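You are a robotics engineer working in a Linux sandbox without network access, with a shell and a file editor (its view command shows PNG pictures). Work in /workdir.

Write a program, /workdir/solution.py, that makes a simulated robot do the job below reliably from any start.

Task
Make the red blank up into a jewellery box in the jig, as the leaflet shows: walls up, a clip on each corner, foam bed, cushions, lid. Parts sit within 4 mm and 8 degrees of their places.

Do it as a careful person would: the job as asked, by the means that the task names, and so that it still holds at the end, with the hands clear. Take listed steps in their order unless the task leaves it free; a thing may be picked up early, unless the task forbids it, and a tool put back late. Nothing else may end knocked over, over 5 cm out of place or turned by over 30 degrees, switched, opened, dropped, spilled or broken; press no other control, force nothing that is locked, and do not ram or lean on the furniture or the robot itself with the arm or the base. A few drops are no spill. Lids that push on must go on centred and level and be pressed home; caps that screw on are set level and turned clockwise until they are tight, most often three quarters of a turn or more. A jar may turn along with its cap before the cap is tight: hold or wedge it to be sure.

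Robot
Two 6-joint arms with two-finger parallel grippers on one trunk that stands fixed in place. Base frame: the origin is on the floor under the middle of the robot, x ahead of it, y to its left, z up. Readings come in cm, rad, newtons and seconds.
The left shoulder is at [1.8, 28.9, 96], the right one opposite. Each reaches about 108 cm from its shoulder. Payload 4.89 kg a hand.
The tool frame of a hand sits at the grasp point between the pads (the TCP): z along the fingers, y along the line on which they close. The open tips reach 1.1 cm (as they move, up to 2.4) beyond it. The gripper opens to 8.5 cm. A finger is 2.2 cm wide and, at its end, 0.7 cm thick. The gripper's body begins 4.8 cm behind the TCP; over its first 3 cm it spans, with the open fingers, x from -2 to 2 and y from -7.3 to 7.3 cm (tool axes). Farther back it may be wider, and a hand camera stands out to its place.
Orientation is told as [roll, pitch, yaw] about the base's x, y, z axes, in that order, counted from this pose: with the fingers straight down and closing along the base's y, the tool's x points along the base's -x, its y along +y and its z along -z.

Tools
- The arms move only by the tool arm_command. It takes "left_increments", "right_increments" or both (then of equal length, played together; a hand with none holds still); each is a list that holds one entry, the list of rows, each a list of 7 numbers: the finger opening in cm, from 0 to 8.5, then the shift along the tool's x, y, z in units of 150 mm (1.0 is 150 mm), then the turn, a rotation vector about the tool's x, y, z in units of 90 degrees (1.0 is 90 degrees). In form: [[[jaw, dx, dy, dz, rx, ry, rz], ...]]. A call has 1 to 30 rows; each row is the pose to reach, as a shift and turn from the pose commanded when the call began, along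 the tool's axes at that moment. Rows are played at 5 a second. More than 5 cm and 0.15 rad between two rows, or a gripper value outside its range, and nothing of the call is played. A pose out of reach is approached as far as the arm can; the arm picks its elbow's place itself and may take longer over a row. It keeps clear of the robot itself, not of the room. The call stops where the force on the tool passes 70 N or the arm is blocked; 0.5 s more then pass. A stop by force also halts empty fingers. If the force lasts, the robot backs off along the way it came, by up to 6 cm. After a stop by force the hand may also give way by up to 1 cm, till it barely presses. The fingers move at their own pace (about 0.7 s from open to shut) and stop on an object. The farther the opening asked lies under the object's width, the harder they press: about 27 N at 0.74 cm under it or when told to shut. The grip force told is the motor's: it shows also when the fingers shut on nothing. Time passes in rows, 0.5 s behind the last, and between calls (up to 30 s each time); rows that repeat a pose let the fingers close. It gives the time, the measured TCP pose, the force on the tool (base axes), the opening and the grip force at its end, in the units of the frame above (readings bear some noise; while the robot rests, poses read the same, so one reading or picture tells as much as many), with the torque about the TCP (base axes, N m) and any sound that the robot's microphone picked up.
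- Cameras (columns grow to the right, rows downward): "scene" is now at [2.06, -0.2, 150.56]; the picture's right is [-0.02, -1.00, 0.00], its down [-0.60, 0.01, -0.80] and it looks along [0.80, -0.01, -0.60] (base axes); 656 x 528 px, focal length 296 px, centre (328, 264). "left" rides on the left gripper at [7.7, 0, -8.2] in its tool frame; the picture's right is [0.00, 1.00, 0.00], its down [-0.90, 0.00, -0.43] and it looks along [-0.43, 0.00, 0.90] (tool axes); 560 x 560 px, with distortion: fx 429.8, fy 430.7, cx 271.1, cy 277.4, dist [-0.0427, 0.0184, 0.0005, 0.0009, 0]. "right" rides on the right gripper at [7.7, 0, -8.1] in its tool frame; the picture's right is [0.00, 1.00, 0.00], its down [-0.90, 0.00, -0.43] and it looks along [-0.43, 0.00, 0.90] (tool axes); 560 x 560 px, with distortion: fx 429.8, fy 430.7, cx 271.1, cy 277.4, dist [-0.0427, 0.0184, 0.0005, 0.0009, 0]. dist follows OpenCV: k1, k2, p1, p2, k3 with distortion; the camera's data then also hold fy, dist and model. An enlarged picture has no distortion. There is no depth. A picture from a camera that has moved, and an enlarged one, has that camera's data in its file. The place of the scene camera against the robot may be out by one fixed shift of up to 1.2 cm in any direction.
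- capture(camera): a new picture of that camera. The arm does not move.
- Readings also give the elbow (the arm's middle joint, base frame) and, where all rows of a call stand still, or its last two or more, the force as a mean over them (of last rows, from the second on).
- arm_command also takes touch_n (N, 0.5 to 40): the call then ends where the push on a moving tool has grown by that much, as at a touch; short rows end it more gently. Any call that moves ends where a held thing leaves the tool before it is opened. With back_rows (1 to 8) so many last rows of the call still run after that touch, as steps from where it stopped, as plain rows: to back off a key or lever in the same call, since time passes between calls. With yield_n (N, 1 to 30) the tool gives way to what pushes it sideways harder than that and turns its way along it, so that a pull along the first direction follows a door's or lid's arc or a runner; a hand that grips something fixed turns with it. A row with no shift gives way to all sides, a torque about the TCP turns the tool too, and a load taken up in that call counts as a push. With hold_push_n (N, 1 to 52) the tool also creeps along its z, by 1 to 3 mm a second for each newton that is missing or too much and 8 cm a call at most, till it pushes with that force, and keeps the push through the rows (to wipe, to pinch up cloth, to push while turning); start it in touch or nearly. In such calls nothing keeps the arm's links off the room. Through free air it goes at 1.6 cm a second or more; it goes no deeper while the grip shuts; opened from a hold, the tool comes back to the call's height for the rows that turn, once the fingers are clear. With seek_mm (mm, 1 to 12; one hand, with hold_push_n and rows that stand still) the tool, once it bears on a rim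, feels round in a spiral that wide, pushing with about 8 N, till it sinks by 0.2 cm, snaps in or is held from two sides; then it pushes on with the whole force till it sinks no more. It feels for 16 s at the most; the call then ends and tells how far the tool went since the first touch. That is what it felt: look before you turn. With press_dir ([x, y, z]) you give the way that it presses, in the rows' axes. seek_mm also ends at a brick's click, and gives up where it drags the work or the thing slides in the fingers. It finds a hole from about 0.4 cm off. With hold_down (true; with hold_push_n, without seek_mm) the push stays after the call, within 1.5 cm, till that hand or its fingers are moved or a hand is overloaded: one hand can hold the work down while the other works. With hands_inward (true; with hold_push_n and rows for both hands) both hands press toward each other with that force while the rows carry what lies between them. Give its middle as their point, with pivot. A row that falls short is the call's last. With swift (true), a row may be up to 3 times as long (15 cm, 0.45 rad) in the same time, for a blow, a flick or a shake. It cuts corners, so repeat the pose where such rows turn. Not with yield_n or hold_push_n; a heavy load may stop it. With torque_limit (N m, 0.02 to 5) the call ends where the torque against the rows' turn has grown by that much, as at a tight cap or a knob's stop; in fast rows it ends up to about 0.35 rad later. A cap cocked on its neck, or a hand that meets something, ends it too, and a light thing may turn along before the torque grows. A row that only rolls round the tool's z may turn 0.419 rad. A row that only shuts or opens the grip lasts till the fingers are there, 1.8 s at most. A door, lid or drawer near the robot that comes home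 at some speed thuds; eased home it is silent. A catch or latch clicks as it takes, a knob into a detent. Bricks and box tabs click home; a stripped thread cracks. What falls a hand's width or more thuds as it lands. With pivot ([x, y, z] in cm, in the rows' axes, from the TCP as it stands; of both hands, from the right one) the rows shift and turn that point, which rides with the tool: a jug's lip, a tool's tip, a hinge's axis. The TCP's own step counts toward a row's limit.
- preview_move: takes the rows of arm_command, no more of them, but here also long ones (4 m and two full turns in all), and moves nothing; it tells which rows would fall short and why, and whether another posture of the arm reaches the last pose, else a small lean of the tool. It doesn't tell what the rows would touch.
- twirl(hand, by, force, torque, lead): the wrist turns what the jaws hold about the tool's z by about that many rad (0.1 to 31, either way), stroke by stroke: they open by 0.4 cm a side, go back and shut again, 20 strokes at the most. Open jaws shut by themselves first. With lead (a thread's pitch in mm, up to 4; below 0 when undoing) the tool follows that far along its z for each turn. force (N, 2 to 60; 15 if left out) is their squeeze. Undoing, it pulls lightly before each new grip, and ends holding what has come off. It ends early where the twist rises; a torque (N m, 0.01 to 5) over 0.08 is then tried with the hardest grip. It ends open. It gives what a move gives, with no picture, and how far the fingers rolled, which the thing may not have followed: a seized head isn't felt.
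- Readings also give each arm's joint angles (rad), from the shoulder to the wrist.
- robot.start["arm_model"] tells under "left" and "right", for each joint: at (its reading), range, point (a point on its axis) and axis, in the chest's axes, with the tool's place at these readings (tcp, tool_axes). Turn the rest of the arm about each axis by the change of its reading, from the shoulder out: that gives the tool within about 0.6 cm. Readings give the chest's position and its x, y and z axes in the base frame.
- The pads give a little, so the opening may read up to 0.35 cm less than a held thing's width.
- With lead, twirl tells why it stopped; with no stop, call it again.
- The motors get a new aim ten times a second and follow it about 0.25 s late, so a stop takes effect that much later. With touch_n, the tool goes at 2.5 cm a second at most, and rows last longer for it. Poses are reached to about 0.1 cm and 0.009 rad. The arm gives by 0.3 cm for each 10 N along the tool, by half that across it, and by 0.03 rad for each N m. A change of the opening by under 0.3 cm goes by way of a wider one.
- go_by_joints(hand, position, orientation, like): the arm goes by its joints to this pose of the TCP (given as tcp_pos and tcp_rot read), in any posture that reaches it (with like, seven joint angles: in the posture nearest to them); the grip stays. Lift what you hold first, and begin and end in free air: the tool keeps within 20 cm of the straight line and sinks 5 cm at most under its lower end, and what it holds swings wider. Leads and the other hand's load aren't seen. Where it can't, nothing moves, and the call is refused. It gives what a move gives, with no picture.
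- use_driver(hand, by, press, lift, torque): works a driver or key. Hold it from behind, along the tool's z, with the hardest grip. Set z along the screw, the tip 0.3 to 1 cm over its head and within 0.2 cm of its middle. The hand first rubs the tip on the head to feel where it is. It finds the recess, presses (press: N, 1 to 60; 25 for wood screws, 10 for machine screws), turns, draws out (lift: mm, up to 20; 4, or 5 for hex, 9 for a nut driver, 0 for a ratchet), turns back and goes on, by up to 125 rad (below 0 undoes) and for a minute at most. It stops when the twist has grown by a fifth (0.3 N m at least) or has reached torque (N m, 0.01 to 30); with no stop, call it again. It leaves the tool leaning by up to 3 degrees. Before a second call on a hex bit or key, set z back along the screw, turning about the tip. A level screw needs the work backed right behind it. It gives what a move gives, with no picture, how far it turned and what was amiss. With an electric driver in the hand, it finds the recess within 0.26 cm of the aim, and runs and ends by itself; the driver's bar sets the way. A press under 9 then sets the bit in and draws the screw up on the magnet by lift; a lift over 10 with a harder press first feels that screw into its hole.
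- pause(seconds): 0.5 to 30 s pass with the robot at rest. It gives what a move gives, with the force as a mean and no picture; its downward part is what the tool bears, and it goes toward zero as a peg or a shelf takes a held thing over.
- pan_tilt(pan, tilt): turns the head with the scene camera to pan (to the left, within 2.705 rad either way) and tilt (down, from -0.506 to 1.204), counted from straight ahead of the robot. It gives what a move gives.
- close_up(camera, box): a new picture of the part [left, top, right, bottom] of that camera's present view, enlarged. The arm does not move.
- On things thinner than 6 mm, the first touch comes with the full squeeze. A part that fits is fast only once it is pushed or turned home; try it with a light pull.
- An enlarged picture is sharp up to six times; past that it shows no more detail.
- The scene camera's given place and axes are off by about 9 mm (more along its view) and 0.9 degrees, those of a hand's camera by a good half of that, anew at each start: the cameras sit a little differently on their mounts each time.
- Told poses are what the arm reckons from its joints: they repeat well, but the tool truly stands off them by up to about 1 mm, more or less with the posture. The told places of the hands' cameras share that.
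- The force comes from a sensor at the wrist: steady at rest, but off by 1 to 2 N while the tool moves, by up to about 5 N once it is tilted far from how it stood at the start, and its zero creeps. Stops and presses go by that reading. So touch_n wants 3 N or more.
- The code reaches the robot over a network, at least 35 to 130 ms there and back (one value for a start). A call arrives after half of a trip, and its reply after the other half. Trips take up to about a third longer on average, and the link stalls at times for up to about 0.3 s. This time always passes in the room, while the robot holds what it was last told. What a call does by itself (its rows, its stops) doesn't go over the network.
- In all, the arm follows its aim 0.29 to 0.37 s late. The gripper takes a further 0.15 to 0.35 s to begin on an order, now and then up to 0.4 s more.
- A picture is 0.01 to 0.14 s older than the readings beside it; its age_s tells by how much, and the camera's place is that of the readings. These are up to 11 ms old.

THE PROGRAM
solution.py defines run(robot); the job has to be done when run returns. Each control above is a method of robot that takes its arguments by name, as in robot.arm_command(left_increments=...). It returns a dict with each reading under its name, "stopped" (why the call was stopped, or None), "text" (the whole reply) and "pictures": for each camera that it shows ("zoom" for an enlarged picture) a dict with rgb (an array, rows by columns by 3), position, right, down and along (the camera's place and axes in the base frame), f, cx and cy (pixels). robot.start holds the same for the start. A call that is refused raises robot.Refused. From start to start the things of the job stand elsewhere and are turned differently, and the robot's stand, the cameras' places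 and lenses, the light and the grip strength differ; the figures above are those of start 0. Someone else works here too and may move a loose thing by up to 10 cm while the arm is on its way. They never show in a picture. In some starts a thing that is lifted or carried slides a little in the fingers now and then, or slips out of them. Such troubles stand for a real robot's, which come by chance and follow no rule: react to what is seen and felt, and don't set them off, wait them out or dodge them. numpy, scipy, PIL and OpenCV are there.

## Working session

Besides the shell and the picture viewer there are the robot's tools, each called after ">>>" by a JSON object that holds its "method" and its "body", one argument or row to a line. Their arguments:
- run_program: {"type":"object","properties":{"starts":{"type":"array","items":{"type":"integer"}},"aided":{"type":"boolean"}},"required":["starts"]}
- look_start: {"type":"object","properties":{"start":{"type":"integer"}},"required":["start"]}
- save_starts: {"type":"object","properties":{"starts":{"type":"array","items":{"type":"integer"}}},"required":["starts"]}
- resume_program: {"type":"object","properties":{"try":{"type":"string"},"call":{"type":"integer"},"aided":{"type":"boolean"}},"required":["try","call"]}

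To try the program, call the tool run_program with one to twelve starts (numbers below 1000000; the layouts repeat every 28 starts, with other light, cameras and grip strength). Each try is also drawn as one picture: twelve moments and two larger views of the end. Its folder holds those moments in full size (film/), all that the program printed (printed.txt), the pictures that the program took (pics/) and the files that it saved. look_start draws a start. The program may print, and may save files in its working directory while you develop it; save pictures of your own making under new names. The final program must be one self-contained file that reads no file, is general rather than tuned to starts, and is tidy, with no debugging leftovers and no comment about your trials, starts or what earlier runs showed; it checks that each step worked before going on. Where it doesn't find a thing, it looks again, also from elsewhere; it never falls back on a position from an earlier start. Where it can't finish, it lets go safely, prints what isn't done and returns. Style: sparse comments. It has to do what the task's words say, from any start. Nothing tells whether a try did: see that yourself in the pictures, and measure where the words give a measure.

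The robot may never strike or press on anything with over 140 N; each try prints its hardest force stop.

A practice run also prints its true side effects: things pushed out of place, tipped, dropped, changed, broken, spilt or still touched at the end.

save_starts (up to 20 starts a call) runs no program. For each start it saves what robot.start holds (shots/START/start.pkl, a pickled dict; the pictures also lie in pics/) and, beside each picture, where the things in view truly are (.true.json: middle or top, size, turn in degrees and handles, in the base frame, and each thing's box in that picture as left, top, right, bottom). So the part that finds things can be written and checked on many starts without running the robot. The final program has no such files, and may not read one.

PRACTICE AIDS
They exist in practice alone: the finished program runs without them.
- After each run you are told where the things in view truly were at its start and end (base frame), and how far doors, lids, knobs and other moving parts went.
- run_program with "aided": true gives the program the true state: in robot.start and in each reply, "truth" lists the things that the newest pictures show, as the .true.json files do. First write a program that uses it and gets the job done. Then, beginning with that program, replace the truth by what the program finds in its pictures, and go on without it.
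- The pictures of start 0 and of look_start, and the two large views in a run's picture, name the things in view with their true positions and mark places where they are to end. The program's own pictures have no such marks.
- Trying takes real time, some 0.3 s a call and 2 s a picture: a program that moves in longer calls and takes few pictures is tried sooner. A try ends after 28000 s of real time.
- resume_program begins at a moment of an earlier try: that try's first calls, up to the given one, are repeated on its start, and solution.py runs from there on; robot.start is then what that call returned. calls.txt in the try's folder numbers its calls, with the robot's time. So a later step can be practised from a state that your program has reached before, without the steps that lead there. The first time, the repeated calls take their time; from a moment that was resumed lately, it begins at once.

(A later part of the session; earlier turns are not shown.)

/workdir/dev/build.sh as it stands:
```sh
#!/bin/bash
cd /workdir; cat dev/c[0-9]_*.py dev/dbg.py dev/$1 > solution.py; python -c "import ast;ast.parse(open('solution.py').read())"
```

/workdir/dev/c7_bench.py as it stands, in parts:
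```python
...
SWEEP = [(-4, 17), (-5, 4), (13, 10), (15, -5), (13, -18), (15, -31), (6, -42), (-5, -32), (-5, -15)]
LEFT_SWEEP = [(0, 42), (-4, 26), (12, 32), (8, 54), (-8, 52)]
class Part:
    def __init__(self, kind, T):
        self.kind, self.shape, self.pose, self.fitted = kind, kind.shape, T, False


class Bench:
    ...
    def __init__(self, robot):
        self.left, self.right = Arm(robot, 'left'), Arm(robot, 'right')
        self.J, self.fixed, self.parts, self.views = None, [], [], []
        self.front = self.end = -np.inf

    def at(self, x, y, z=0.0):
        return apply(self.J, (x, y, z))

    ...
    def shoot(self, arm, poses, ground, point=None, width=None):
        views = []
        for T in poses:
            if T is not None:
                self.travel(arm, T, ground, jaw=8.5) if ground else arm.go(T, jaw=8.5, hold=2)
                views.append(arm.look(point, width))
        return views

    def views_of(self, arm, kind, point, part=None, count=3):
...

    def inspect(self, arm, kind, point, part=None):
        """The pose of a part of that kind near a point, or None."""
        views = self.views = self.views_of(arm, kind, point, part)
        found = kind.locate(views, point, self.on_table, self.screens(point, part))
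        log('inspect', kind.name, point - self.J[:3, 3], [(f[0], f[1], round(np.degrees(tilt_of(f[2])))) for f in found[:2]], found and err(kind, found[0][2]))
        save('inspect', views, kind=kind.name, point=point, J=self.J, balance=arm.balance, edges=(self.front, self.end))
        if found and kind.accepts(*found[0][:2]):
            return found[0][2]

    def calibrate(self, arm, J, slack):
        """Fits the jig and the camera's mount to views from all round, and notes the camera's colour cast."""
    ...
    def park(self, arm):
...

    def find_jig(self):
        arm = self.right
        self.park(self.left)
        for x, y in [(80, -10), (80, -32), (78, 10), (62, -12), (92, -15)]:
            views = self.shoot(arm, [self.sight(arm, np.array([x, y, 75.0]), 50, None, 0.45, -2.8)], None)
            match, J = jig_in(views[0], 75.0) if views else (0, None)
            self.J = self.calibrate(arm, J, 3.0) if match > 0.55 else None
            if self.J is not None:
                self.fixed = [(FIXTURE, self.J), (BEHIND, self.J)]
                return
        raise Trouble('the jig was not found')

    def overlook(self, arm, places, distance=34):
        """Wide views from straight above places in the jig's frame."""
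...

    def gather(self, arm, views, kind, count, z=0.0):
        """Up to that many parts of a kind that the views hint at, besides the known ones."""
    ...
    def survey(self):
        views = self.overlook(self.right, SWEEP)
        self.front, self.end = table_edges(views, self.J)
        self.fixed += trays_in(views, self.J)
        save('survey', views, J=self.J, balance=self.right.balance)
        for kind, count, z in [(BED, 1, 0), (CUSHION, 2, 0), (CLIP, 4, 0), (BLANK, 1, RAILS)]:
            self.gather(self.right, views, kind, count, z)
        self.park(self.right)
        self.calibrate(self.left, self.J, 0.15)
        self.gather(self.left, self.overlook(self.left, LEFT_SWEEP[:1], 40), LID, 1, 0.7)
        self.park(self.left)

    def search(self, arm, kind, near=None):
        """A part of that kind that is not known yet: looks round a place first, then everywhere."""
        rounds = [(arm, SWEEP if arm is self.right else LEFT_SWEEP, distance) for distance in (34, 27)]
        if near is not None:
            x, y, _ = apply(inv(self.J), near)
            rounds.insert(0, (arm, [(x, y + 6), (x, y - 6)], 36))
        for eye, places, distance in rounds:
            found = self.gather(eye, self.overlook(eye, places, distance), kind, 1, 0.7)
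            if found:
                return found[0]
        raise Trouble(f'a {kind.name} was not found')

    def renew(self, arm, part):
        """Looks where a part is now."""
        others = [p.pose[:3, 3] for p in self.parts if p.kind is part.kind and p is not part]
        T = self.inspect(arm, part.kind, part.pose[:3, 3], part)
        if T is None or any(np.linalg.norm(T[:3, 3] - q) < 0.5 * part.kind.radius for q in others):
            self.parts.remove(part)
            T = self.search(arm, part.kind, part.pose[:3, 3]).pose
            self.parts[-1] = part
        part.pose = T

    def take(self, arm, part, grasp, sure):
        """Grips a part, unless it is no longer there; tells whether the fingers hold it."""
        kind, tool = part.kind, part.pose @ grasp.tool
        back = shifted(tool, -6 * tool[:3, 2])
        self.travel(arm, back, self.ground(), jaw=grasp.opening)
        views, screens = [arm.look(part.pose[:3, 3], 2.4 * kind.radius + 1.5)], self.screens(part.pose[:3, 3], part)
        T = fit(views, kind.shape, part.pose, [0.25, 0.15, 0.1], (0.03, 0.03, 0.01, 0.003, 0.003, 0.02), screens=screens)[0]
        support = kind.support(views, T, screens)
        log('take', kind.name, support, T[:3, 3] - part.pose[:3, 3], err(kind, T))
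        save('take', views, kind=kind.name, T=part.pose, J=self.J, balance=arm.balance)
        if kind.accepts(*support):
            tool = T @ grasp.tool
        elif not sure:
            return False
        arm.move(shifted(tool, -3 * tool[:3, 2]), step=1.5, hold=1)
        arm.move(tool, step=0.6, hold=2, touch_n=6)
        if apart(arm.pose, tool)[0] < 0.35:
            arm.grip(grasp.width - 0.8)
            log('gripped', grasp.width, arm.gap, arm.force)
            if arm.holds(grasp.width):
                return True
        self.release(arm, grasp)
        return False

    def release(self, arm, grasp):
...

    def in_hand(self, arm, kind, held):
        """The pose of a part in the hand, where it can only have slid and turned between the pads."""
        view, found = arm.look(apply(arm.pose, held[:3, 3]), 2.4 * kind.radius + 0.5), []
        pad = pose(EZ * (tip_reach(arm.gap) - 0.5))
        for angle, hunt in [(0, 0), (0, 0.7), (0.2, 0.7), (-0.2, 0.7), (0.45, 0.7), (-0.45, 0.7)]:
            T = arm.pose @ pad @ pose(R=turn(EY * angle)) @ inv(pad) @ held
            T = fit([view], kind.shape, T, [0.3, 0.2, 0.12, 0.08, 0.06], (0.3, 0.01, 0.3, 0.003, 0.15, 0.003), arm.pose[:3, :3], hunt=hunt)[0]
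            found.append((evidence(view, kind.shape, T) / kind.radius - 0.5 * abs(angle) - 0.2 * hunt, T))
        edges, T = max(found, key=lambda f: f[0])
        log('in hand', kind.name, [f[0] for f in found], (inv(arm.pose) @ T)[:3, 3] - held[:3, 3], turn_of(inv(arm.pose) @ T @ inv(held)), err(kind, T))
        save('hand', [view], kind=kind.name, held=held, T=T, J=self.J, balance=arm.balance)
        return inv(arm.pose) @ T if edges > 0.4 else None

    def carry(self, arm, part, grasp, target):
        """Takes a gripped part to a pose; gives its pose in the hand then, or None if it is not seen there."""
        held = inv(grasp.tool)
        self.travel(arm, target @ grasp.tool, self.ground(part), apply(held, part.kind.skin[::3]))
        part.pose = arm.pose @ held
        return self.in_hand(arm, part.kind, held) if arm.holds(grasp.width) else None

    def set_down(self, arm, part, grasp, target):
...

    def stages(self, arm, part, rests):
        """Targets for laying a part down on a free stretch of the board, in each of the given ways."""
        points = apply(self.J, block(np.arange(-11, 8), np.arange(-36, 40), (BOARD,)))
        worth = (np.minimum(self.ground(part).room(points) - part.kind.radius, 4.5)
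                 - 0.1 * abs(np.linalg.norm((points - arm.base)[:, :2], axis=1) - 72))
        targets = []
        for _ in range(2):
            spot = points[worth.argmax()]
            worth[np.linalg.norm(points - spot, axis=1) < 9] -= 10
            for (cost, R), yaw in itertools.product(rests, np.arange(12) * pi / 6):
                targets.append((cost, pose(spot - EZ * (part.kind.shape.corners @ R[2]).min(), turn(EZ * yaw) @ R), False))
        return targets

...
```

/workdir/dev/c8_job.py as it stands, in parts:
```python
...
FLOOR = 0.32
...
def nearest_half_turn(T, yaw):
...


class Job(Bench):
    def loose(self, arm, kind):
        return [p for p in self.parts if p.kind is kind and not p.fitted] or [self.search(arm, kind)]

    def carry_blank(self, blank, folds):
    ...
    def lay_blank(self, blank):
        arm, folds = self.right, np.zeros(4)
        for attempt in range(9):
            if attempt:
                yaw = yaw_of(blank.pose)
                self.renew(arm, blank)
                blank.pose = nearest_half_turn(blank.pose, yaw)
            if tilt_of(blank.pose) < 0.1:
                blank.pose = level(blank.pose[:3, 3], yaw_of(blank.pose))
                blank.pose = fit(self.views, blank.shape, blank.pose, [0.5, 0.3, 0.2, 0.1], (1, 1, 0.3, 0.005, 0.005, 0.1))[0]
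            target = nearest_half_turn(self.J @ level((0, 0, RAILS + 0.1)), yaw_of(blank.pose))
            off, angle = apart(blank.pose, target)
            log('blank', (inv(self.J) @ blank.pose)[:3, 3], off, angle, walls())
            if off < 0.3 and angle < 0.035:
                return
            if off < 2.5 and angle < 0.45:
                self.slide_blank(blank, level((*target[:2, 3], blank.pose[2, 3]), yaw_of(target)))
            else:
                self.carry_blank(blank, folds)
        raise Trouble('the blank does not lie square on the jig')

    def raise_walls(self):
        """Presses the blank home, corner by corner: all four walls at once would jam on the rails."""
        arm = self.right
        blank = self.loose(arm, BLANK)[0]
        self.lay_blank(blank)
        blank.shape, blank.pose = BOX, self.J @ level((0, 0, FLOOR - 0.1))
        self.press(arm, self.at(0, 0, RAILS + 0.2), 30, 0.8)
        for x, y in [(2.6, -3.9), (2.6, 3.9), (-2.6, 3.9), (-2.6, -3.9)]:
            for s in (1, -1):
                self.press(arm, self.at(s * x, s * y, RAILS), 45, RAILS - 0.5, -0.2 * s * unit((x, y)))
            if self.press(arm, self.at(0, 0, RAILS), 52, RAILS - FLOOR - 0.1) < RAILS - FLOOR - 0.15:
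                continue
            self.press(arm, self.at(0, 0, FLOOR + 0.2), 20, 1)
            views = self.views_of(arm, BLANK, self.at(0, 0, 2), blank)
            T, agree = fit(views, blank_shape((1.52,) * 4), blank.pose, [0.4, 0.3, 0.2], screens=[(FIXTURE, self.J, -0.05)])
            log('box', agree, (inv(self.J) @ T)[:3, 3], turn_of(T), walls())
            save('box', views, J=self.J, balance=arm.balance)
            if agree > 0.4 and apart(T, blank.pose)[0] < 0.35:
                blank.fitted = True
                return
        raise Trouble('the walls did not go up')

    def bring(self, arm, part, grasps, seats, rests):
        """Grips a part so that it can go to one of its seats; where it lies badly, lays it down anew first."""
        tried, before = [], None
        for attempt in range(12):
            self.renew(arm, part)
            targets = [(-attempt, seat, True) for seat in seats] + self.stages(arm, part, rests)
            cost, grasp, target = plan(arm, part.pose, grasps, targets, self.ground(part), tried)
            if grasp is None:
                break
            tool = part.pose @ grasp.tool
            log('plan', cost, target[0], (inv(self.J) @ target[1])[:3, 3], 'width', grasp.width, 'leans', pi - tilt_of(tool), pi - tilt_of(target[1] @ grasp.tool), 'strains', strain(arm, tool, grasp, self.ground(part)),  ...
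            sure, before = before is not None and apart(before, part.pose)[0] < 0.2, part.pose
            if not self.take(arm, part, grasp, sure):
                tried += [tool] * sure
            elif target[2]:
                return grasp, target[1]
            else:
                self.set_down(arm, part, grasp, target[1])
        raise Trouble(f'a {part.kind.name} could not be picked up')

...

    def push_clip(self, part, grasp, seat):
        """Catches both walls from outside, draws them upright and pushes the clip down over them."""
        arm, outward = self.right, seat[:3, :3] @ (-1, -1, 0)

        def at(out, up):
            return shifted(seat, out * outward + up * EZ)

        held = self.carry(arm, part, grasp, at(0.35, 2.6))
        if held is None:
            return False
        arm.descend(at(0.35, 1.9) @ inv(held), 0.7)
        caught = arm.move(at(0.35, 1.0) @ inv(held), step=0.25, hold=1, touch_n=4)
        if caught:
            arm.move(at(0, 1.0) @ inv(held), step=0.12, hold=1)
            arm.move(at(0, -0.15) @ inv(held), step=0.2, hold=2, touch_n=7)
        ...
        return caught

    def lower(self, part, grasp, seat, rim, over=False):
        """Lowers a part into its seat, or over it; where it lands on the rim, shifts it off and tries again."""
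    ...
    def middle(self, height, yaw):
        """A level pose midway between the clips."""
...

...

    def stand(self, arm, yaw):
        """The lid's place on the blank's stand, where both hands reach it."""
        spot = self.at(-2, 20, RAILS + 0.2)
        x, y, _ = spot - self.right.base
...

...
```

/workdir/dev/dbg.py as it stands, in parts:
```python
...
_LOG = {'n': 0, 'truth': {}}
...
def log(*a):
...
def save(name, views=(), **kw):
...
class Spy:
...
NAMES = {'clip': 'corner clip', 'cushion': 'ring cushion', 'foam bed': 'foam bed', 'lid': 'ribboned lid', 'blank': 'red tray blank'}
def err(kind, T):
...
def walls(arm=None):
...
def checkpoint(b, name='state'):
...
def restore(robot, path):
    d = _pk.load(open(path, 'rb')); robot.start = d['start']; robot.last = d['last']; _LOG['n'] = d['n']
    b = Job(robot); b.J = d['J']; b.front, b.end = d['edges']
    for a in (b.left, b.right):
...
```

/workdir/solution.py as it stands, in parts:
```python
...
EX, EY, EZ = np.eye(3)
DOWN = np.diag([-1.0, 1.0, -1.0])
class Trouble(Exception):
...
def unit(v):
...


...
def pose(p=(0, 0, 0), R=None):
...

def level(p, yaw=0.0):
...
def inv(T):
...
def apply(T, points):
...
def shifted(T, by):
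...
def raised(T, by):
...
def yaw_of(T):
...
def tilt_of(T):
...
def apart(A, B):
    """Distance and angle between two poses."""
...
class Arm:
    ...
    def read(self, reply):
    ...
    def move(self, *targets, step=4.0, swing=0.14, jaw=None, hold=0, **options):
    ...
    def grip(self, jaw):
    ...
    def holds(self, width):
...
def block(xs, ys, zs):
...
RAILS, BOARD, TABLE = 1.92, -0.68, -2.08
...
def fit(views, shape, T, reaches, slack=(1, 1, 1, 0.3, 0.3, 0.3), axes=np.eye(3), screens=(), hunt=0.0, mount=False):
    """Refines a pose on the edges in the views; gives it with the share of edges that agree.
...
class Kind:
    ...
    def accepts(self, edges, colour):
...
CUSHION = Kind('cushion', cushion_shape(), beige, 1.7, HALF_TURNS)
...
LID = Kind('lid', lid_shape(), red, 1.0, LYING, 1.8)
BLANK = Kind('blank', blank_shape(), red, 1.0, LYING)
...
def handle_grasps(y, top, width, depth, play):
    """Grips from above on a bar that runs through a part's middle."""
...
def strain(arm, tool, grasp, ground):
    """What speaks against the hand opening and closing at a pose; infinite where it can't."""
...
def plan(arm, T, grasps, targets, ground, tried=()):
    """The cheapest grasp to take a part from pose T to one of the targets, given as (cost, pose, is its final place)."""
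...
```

```bash
cd /workdir/dev; python - <<'EOF'
s=open('c7_bench.py').read()
s=s.replace('''        self.front = self.end = -np.inf
''','''        self.front = self.end = -np.inf
        self.working = self.left
''')
s=s.replace('''        views = []
        for T in poses:
''','''        views = []
        if arm is not self.working:
            self.park(self.working)
            self.working = arm
        for T in poses:
''')
s=s.replace('''        self.park(self.left)
        for x, y in [(80, -10)''','''        for x, y in [(80, -10)''')
s=s.replace('''        self.park(self.right)
        self.calibrate(self.left, self.J, 0.15)
        self.gather(self.left, self.overlook(self.left, LEFT_SWEEP[:1], 40), LID, 1, 0.7)
        self.park(self.left)
''','''        self.calibrate(self.left, self.J, 0.15)
        self.gather(self.left, self.overlook(self.left, LEFT_SWEEP[:1], 40), LID, 1, 0.7)
''')
s=s.replace('''        if found and kind.accepts(*found[0][:2]):
            return found[0][2]
''','''        if not found or not kind.accepts(*found[0][:2]):
            return None
        # A cushion's top and bottom look alike; one on its side has most likely rolled away from the jig.
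        T, top = found[0][2], EZ + 0.3 * unit(point - self.J[:3, 3]) + (0.6 * part.pose[:3, 2] if part else 0)
        return T @ pose(R=DOWN) if kind is CUSHION and T[:3, 2] @ top < 0 else T
''')
a=s.index("    def search(self"); b=s.index("    def take(self")
s=s[:a]+'''    def search(self, arm, kind, near=None):
        """A part of that kind that is not known yet: looks round a place first, then everywhere."""
        sweeps = [(self.right, SWEEP), (self.left, LEFT_SWEEP)][::1 if arm is self.right else -1]
        rounds = [(*sweep, distance) for distance in (34, 27) for sweep in sweeps]
        if near is not None:
            x, y, _ = apply(inv(self.J), near)
            rounds.insert(0, (arm, [(x, y + 6), (x, y - 6)], 36))
        for eye, places, distance in rounds:
            found = self.gather(eye, self.overlook(eye, places, distance), kind, 1, 0.7)
            if found:
                return found[0]
        raise Trouble(f'a {kind.name} was not found')

    def renew(self, arm, part):
        """Looks where a part is now."""
        others = [p.pose[:3, 3] for p in self.parts if p.kind is part.kind and p is not part]
        T = None if part.lost else self.inspect(arm, part.kind, part.pose[:3, 3], part)
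        if T is None or any(np.linalg.norm(T[:3, 3] - q) < 0.5 * part.kind.radius for q in others):
            self.parts.remove(part)
            T = self.search(arm, part.kind, part.pose[:3, 3]).pose
            self.parts[-1] = part
        part.pose, part.lost = T, False

'''+s[b:]
s=s.replace("self.kind, self.shape, self.pose, self.fitted = kind, kind.shape, T, False","self.kind, self.shape, self.pose = kind, kind.shape, T\n        self.fitted = self.lost = False")
s=s.replace('''        part.pose = arm.pose @ held
        return self.in_hand(arm, part.kind, held) if arm.holds(grasp.width) else None
''','''        part.pose, part.lost = arm.pose @ held, not arm.holds(grasp.width)
        return None if part.lost else self.in_hand(arm, part.kind, held)
''')
s=s.replace('''    def stages(self, arm, part, rests):''','''    def stages(self, part, rests):''').replace("(points - arm.base)[:, :2]","(points - self.right.base)[:, :2]")
s+='''
    def clear_hands(self):
        """Sets down whatever the hands still hold and takes them away."""
        for arm in (self.right, self.left):
            if arm.gap > arm.jaw + 0.12:
                arm.move(raised(arm.aim, -15), step=0.5, touch_n=5)
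                arm.grip(arm.gap + 1)
        self.park(self.working)
'''
open('c7_bench.py','w').write(s)

s=open('c8_job.py').read()
a=s.index("    def bring(self"); b=s.index("    def push_clip(")
s=s[:a]+'''    def beyond(self, part):
        return apply(inv(self.J), part.pose[:3, 3])[1] > 23

    def stand(self, part):
        """Targets for laying a part on the blank's stand, which both hands reach."""
        spot = self.at(-2, 20, RAILS + (0.2 if part.kind is LID else -part.shape.corners[:, 2].min()))
        x, y, _ = spot - self.right.base
        return [(0, level(spot, atan2(y, x) + yaw), False) for yaw in (0, pi)]

    def bring(self, part, grasps, seats, rests):
        """Grips a part so that it can go to one of its seats; where it lies badly or far, lays it down anew first."""
        tried, before = [], None
        for attempt in range(14):
            self.renew(self.left if self.beyond(part) else self.right, part)
            arm = self.left if self.beyond(part) else self.right
            if arm is not self.working:
                continue
            targets = [(-attempt, seat, True) for seat in seats] + self.stages(part, rests)
            cost, grasp, target = plan(arm, part.pose, grasps, self.stand(part) if arm is self.left else targets, self.ground(part), tried)
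            if grasp is None:
                break
            tool = part.pose @ grasp.tool
            log('plan', cost, target[0], (inv(self.J) @ target[1])[:3, 3], 'width', grasp.width, 'leans', pi - tilt_of(tool), pi - tilt_of(target[1] @ grasp.tool), 'strains', strain(arm, tool, grasp, self.ground(part)), strain(arm, target[1] @ grasp.tool, grasp, self.ground(part)))
            sure, before = before is not None and apart(before, part.pose)[0] < 0.2, part.pose
            if not self.take(arm, part, grasp, sure):
                tried += [tool] * sure
            elif target[2]:
                return grasp, target[1]
            else:
                self.set_down(arm, part, grasp, target[1])
        raise Trouble(f'a {part.kind.name} could not be picked up')

    def put_aside(self, part, grasp):
        """Lays a part back on the bench after it would not go in."""
        arm, ground = self.right, self.ground(part)
        targets = self.stand(part) if part.kind is LID else self.stages(part, [(0, np.eye(3))])
        self.set_down(arm, part, grasp, min(targets, key=lambda t: strain(arm, t[1] @ grasp.tool, grasp, ground))[1])

    def seated(self, part, seat):
        """Looks whether a part sits in its seat."""
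        part.pose = seat
        views, screens = self.views_of(self.right, part.kind, seat[:3, 3], part), self.screens(seat[:3, 3], part)
        starts = [shifted(seat, step) for step in [(0, 0, 0), *block((-0.12, 0.12), (-0.12, 0.12), (0.05,))]]
        fits = [fit(views, part.shape, T, [0.25, 0.15, 0.1, 0.06], (0.3, 0.3, 0.3, 0.1, 0.1, 0.1), screens=screens)[0] for T in starts]
        support, T = max(((part.kind.support(views, T, screens), T) for T in fits), key=lambda f: f[0])
        off, angle = apart(T, seat)
        log('seated', part.kind.name, support, (T - seat)[:3, 3], angle, err(part.kind, seat), walls())
        save('seated', views, kind=part.kind.name, seat=seat, J=self.J, balance=self.right.balance, screens=[(k.name, p.pose) for p in self.parts if p is not part for k in [p.kind]])
        part.fitted = part.kind.accepts(*support) and off < 0.32 and angle < 0.11
        if part.fitted:
            part.pose = T
        return part.fitted

    def assemble(self, kind, grasps, seats, rests, insert):
        """Fills all the seats with parts of a kind; seats in one place count as one."""
        arm = self.right
        for _ in range(len(seats) + 6):
            part = min(self.loose(kind), key=lambda p: tilt_of(p.pose))
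            grasp, seat = self.bring(part, grasps, seats, rests)
            if insert(part, grasp, seat):
                self.release(arm, grasp)
                if self.seated(part, seat):
                    seats = [other for other in seats if apart(other, seat)[0] > 1]
            elif arm.holds(grasp.width):
                self.put_aside(part, grasp)
            if not seats:
                return
        raise Trouble(f'a {kind.name} does not sit in its place')

'''+s[b:]
s=s.replace('''    def loose(self, arm, kind):
        return [p for p in self.parts if p.kind is kind and not p.fitted] or [self.search(arm, kind)]
''','''    def loose(self, kind):
        known = [p for p in self.parts if p.kind is kind and not p.fitted]
        return known or [self.search(self.left if kind is LID else self.right, kind)]
''').replace("self.loose(arm, BLANK)","self.loose(BLANK)")
s=s.replace('''        for attempt in range(9):
            if attempt:
                yaw = yaw_of(blank.pose)
                self.renew(arm, blank)
                blank.pose = nearest_half_turn(blank.pose, yaw)
''','''        for _ in range(9):
            yaw = yaw_of(blank.pose)
            self.renew(arm, blank)
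            blank.pose = nearest_half_turn(blank.pose, yaw)
''')
a=s.index("    def stand(self, arm, yaw)")
s=s[:a]+'''    def close_box(self, part, grasp, seat):
        """Lowers the lid over the clips and presses it home."""
        if not self.lower(part, grasp, seat, 1.35, over=True):
            return False
        self.right.move(raised(self.right.aim, -0.8), step=0.15, hold=2, touch_n=8)
        log('home', self.right.force, (self.right.pose - seat @ grasp.tool)[:3, 3])
        return True

    def fit_lid(self):
        seats = [self.middle(FLOOR + 3.33, s * pi / 2) for s in (1, -1)]
        self.assemble(LID, handle_grasps(EY, 2.0, 2.2, 1.6, 0.8), seats, [], self.close_box)
        log('END', [(t['name'], t['centre'], t['yaw'], t['tilt']) for t in _LOG['truth'] or [] if t['name'] in NAMES.values()])


def run(robot):
    robot = Spy(robot)
    job = Job(robot)
    steps = [('walls', job.raise_walls), ('clips', job.fit_clips), ('foam bed', job.fit_bed),
             ('cushions', job.fit_cushions), ('lid', job.fit_lid)]
    try:
        job.find_jig()
        job.survey()
        while steps:
            steps[0][1]()
            log('DONE', steps[0][0], [(t['name'], t['centre'], t['yaw'], t['tilt']) for t in _LOG['truth'] or [] if t['name'] in NAMES.values()] if steps[0][0] == 'cushions' else '')
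            checkpoint(job, steps[0][0].replace(' ', ''))
            steps.pop(0)
        print('The box is made up.')
    except Exception as trouble:
        log('FAILED', __import__('traceback').format_exc())
        print(f'Stopped: {trouble}. Not done: {", ".join(name for name, _ in steps)}.')
    job.clear_hands()
'''
s=s.replace("'in hand'","'in hand'")
open('c8_job.py','w').write(s)
s=open('dbg.py').read()
s=s.replace("b = Job(robot); b.J","b = Job(robot); b.working = b.right; b.J")
open('dbg.py','w').write(s)
EOF
: > e_0.py; ./build.sh e_0.py; grep -n "^def run" ../solution.py; python - <<'EOF'
import ast,builtins
src=open('/workdir/solution.py').read(); t=ast.parse(src)
g={}; 
names={n.id for n in ast.walk(t) if isinstance(n,ast.Name) and isinstance(n.ctx,ast.Load)}
defs={n.id for n in ast.walk(t) if isinstance(n,ast.Name) and isinstance(n.ctx,ast.Store)}|{n.name for n in ast.walk(t) if isinstance(n,(ast.FunctionDef,ast.ClassDef))}|{a.arg for n in ast.walk(t) if isinstance(n,ast.arguments) for a in n.args+n.kwonlyargs+[x for x in (n.vararg,n.kwarg) if x]}|{(a.asname or a.name) for n in ast.walk(t) if isinstance(n,(ast.Import,ast.ImportFrom)) for a in n.names}|{n.name for n in ast.walk(t) if isinstance(n,ast.ExceptHandler)}
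print(names-defs-set(dir(builtins)))
EOF
```

```text
1537:def run(robot):
set()
```

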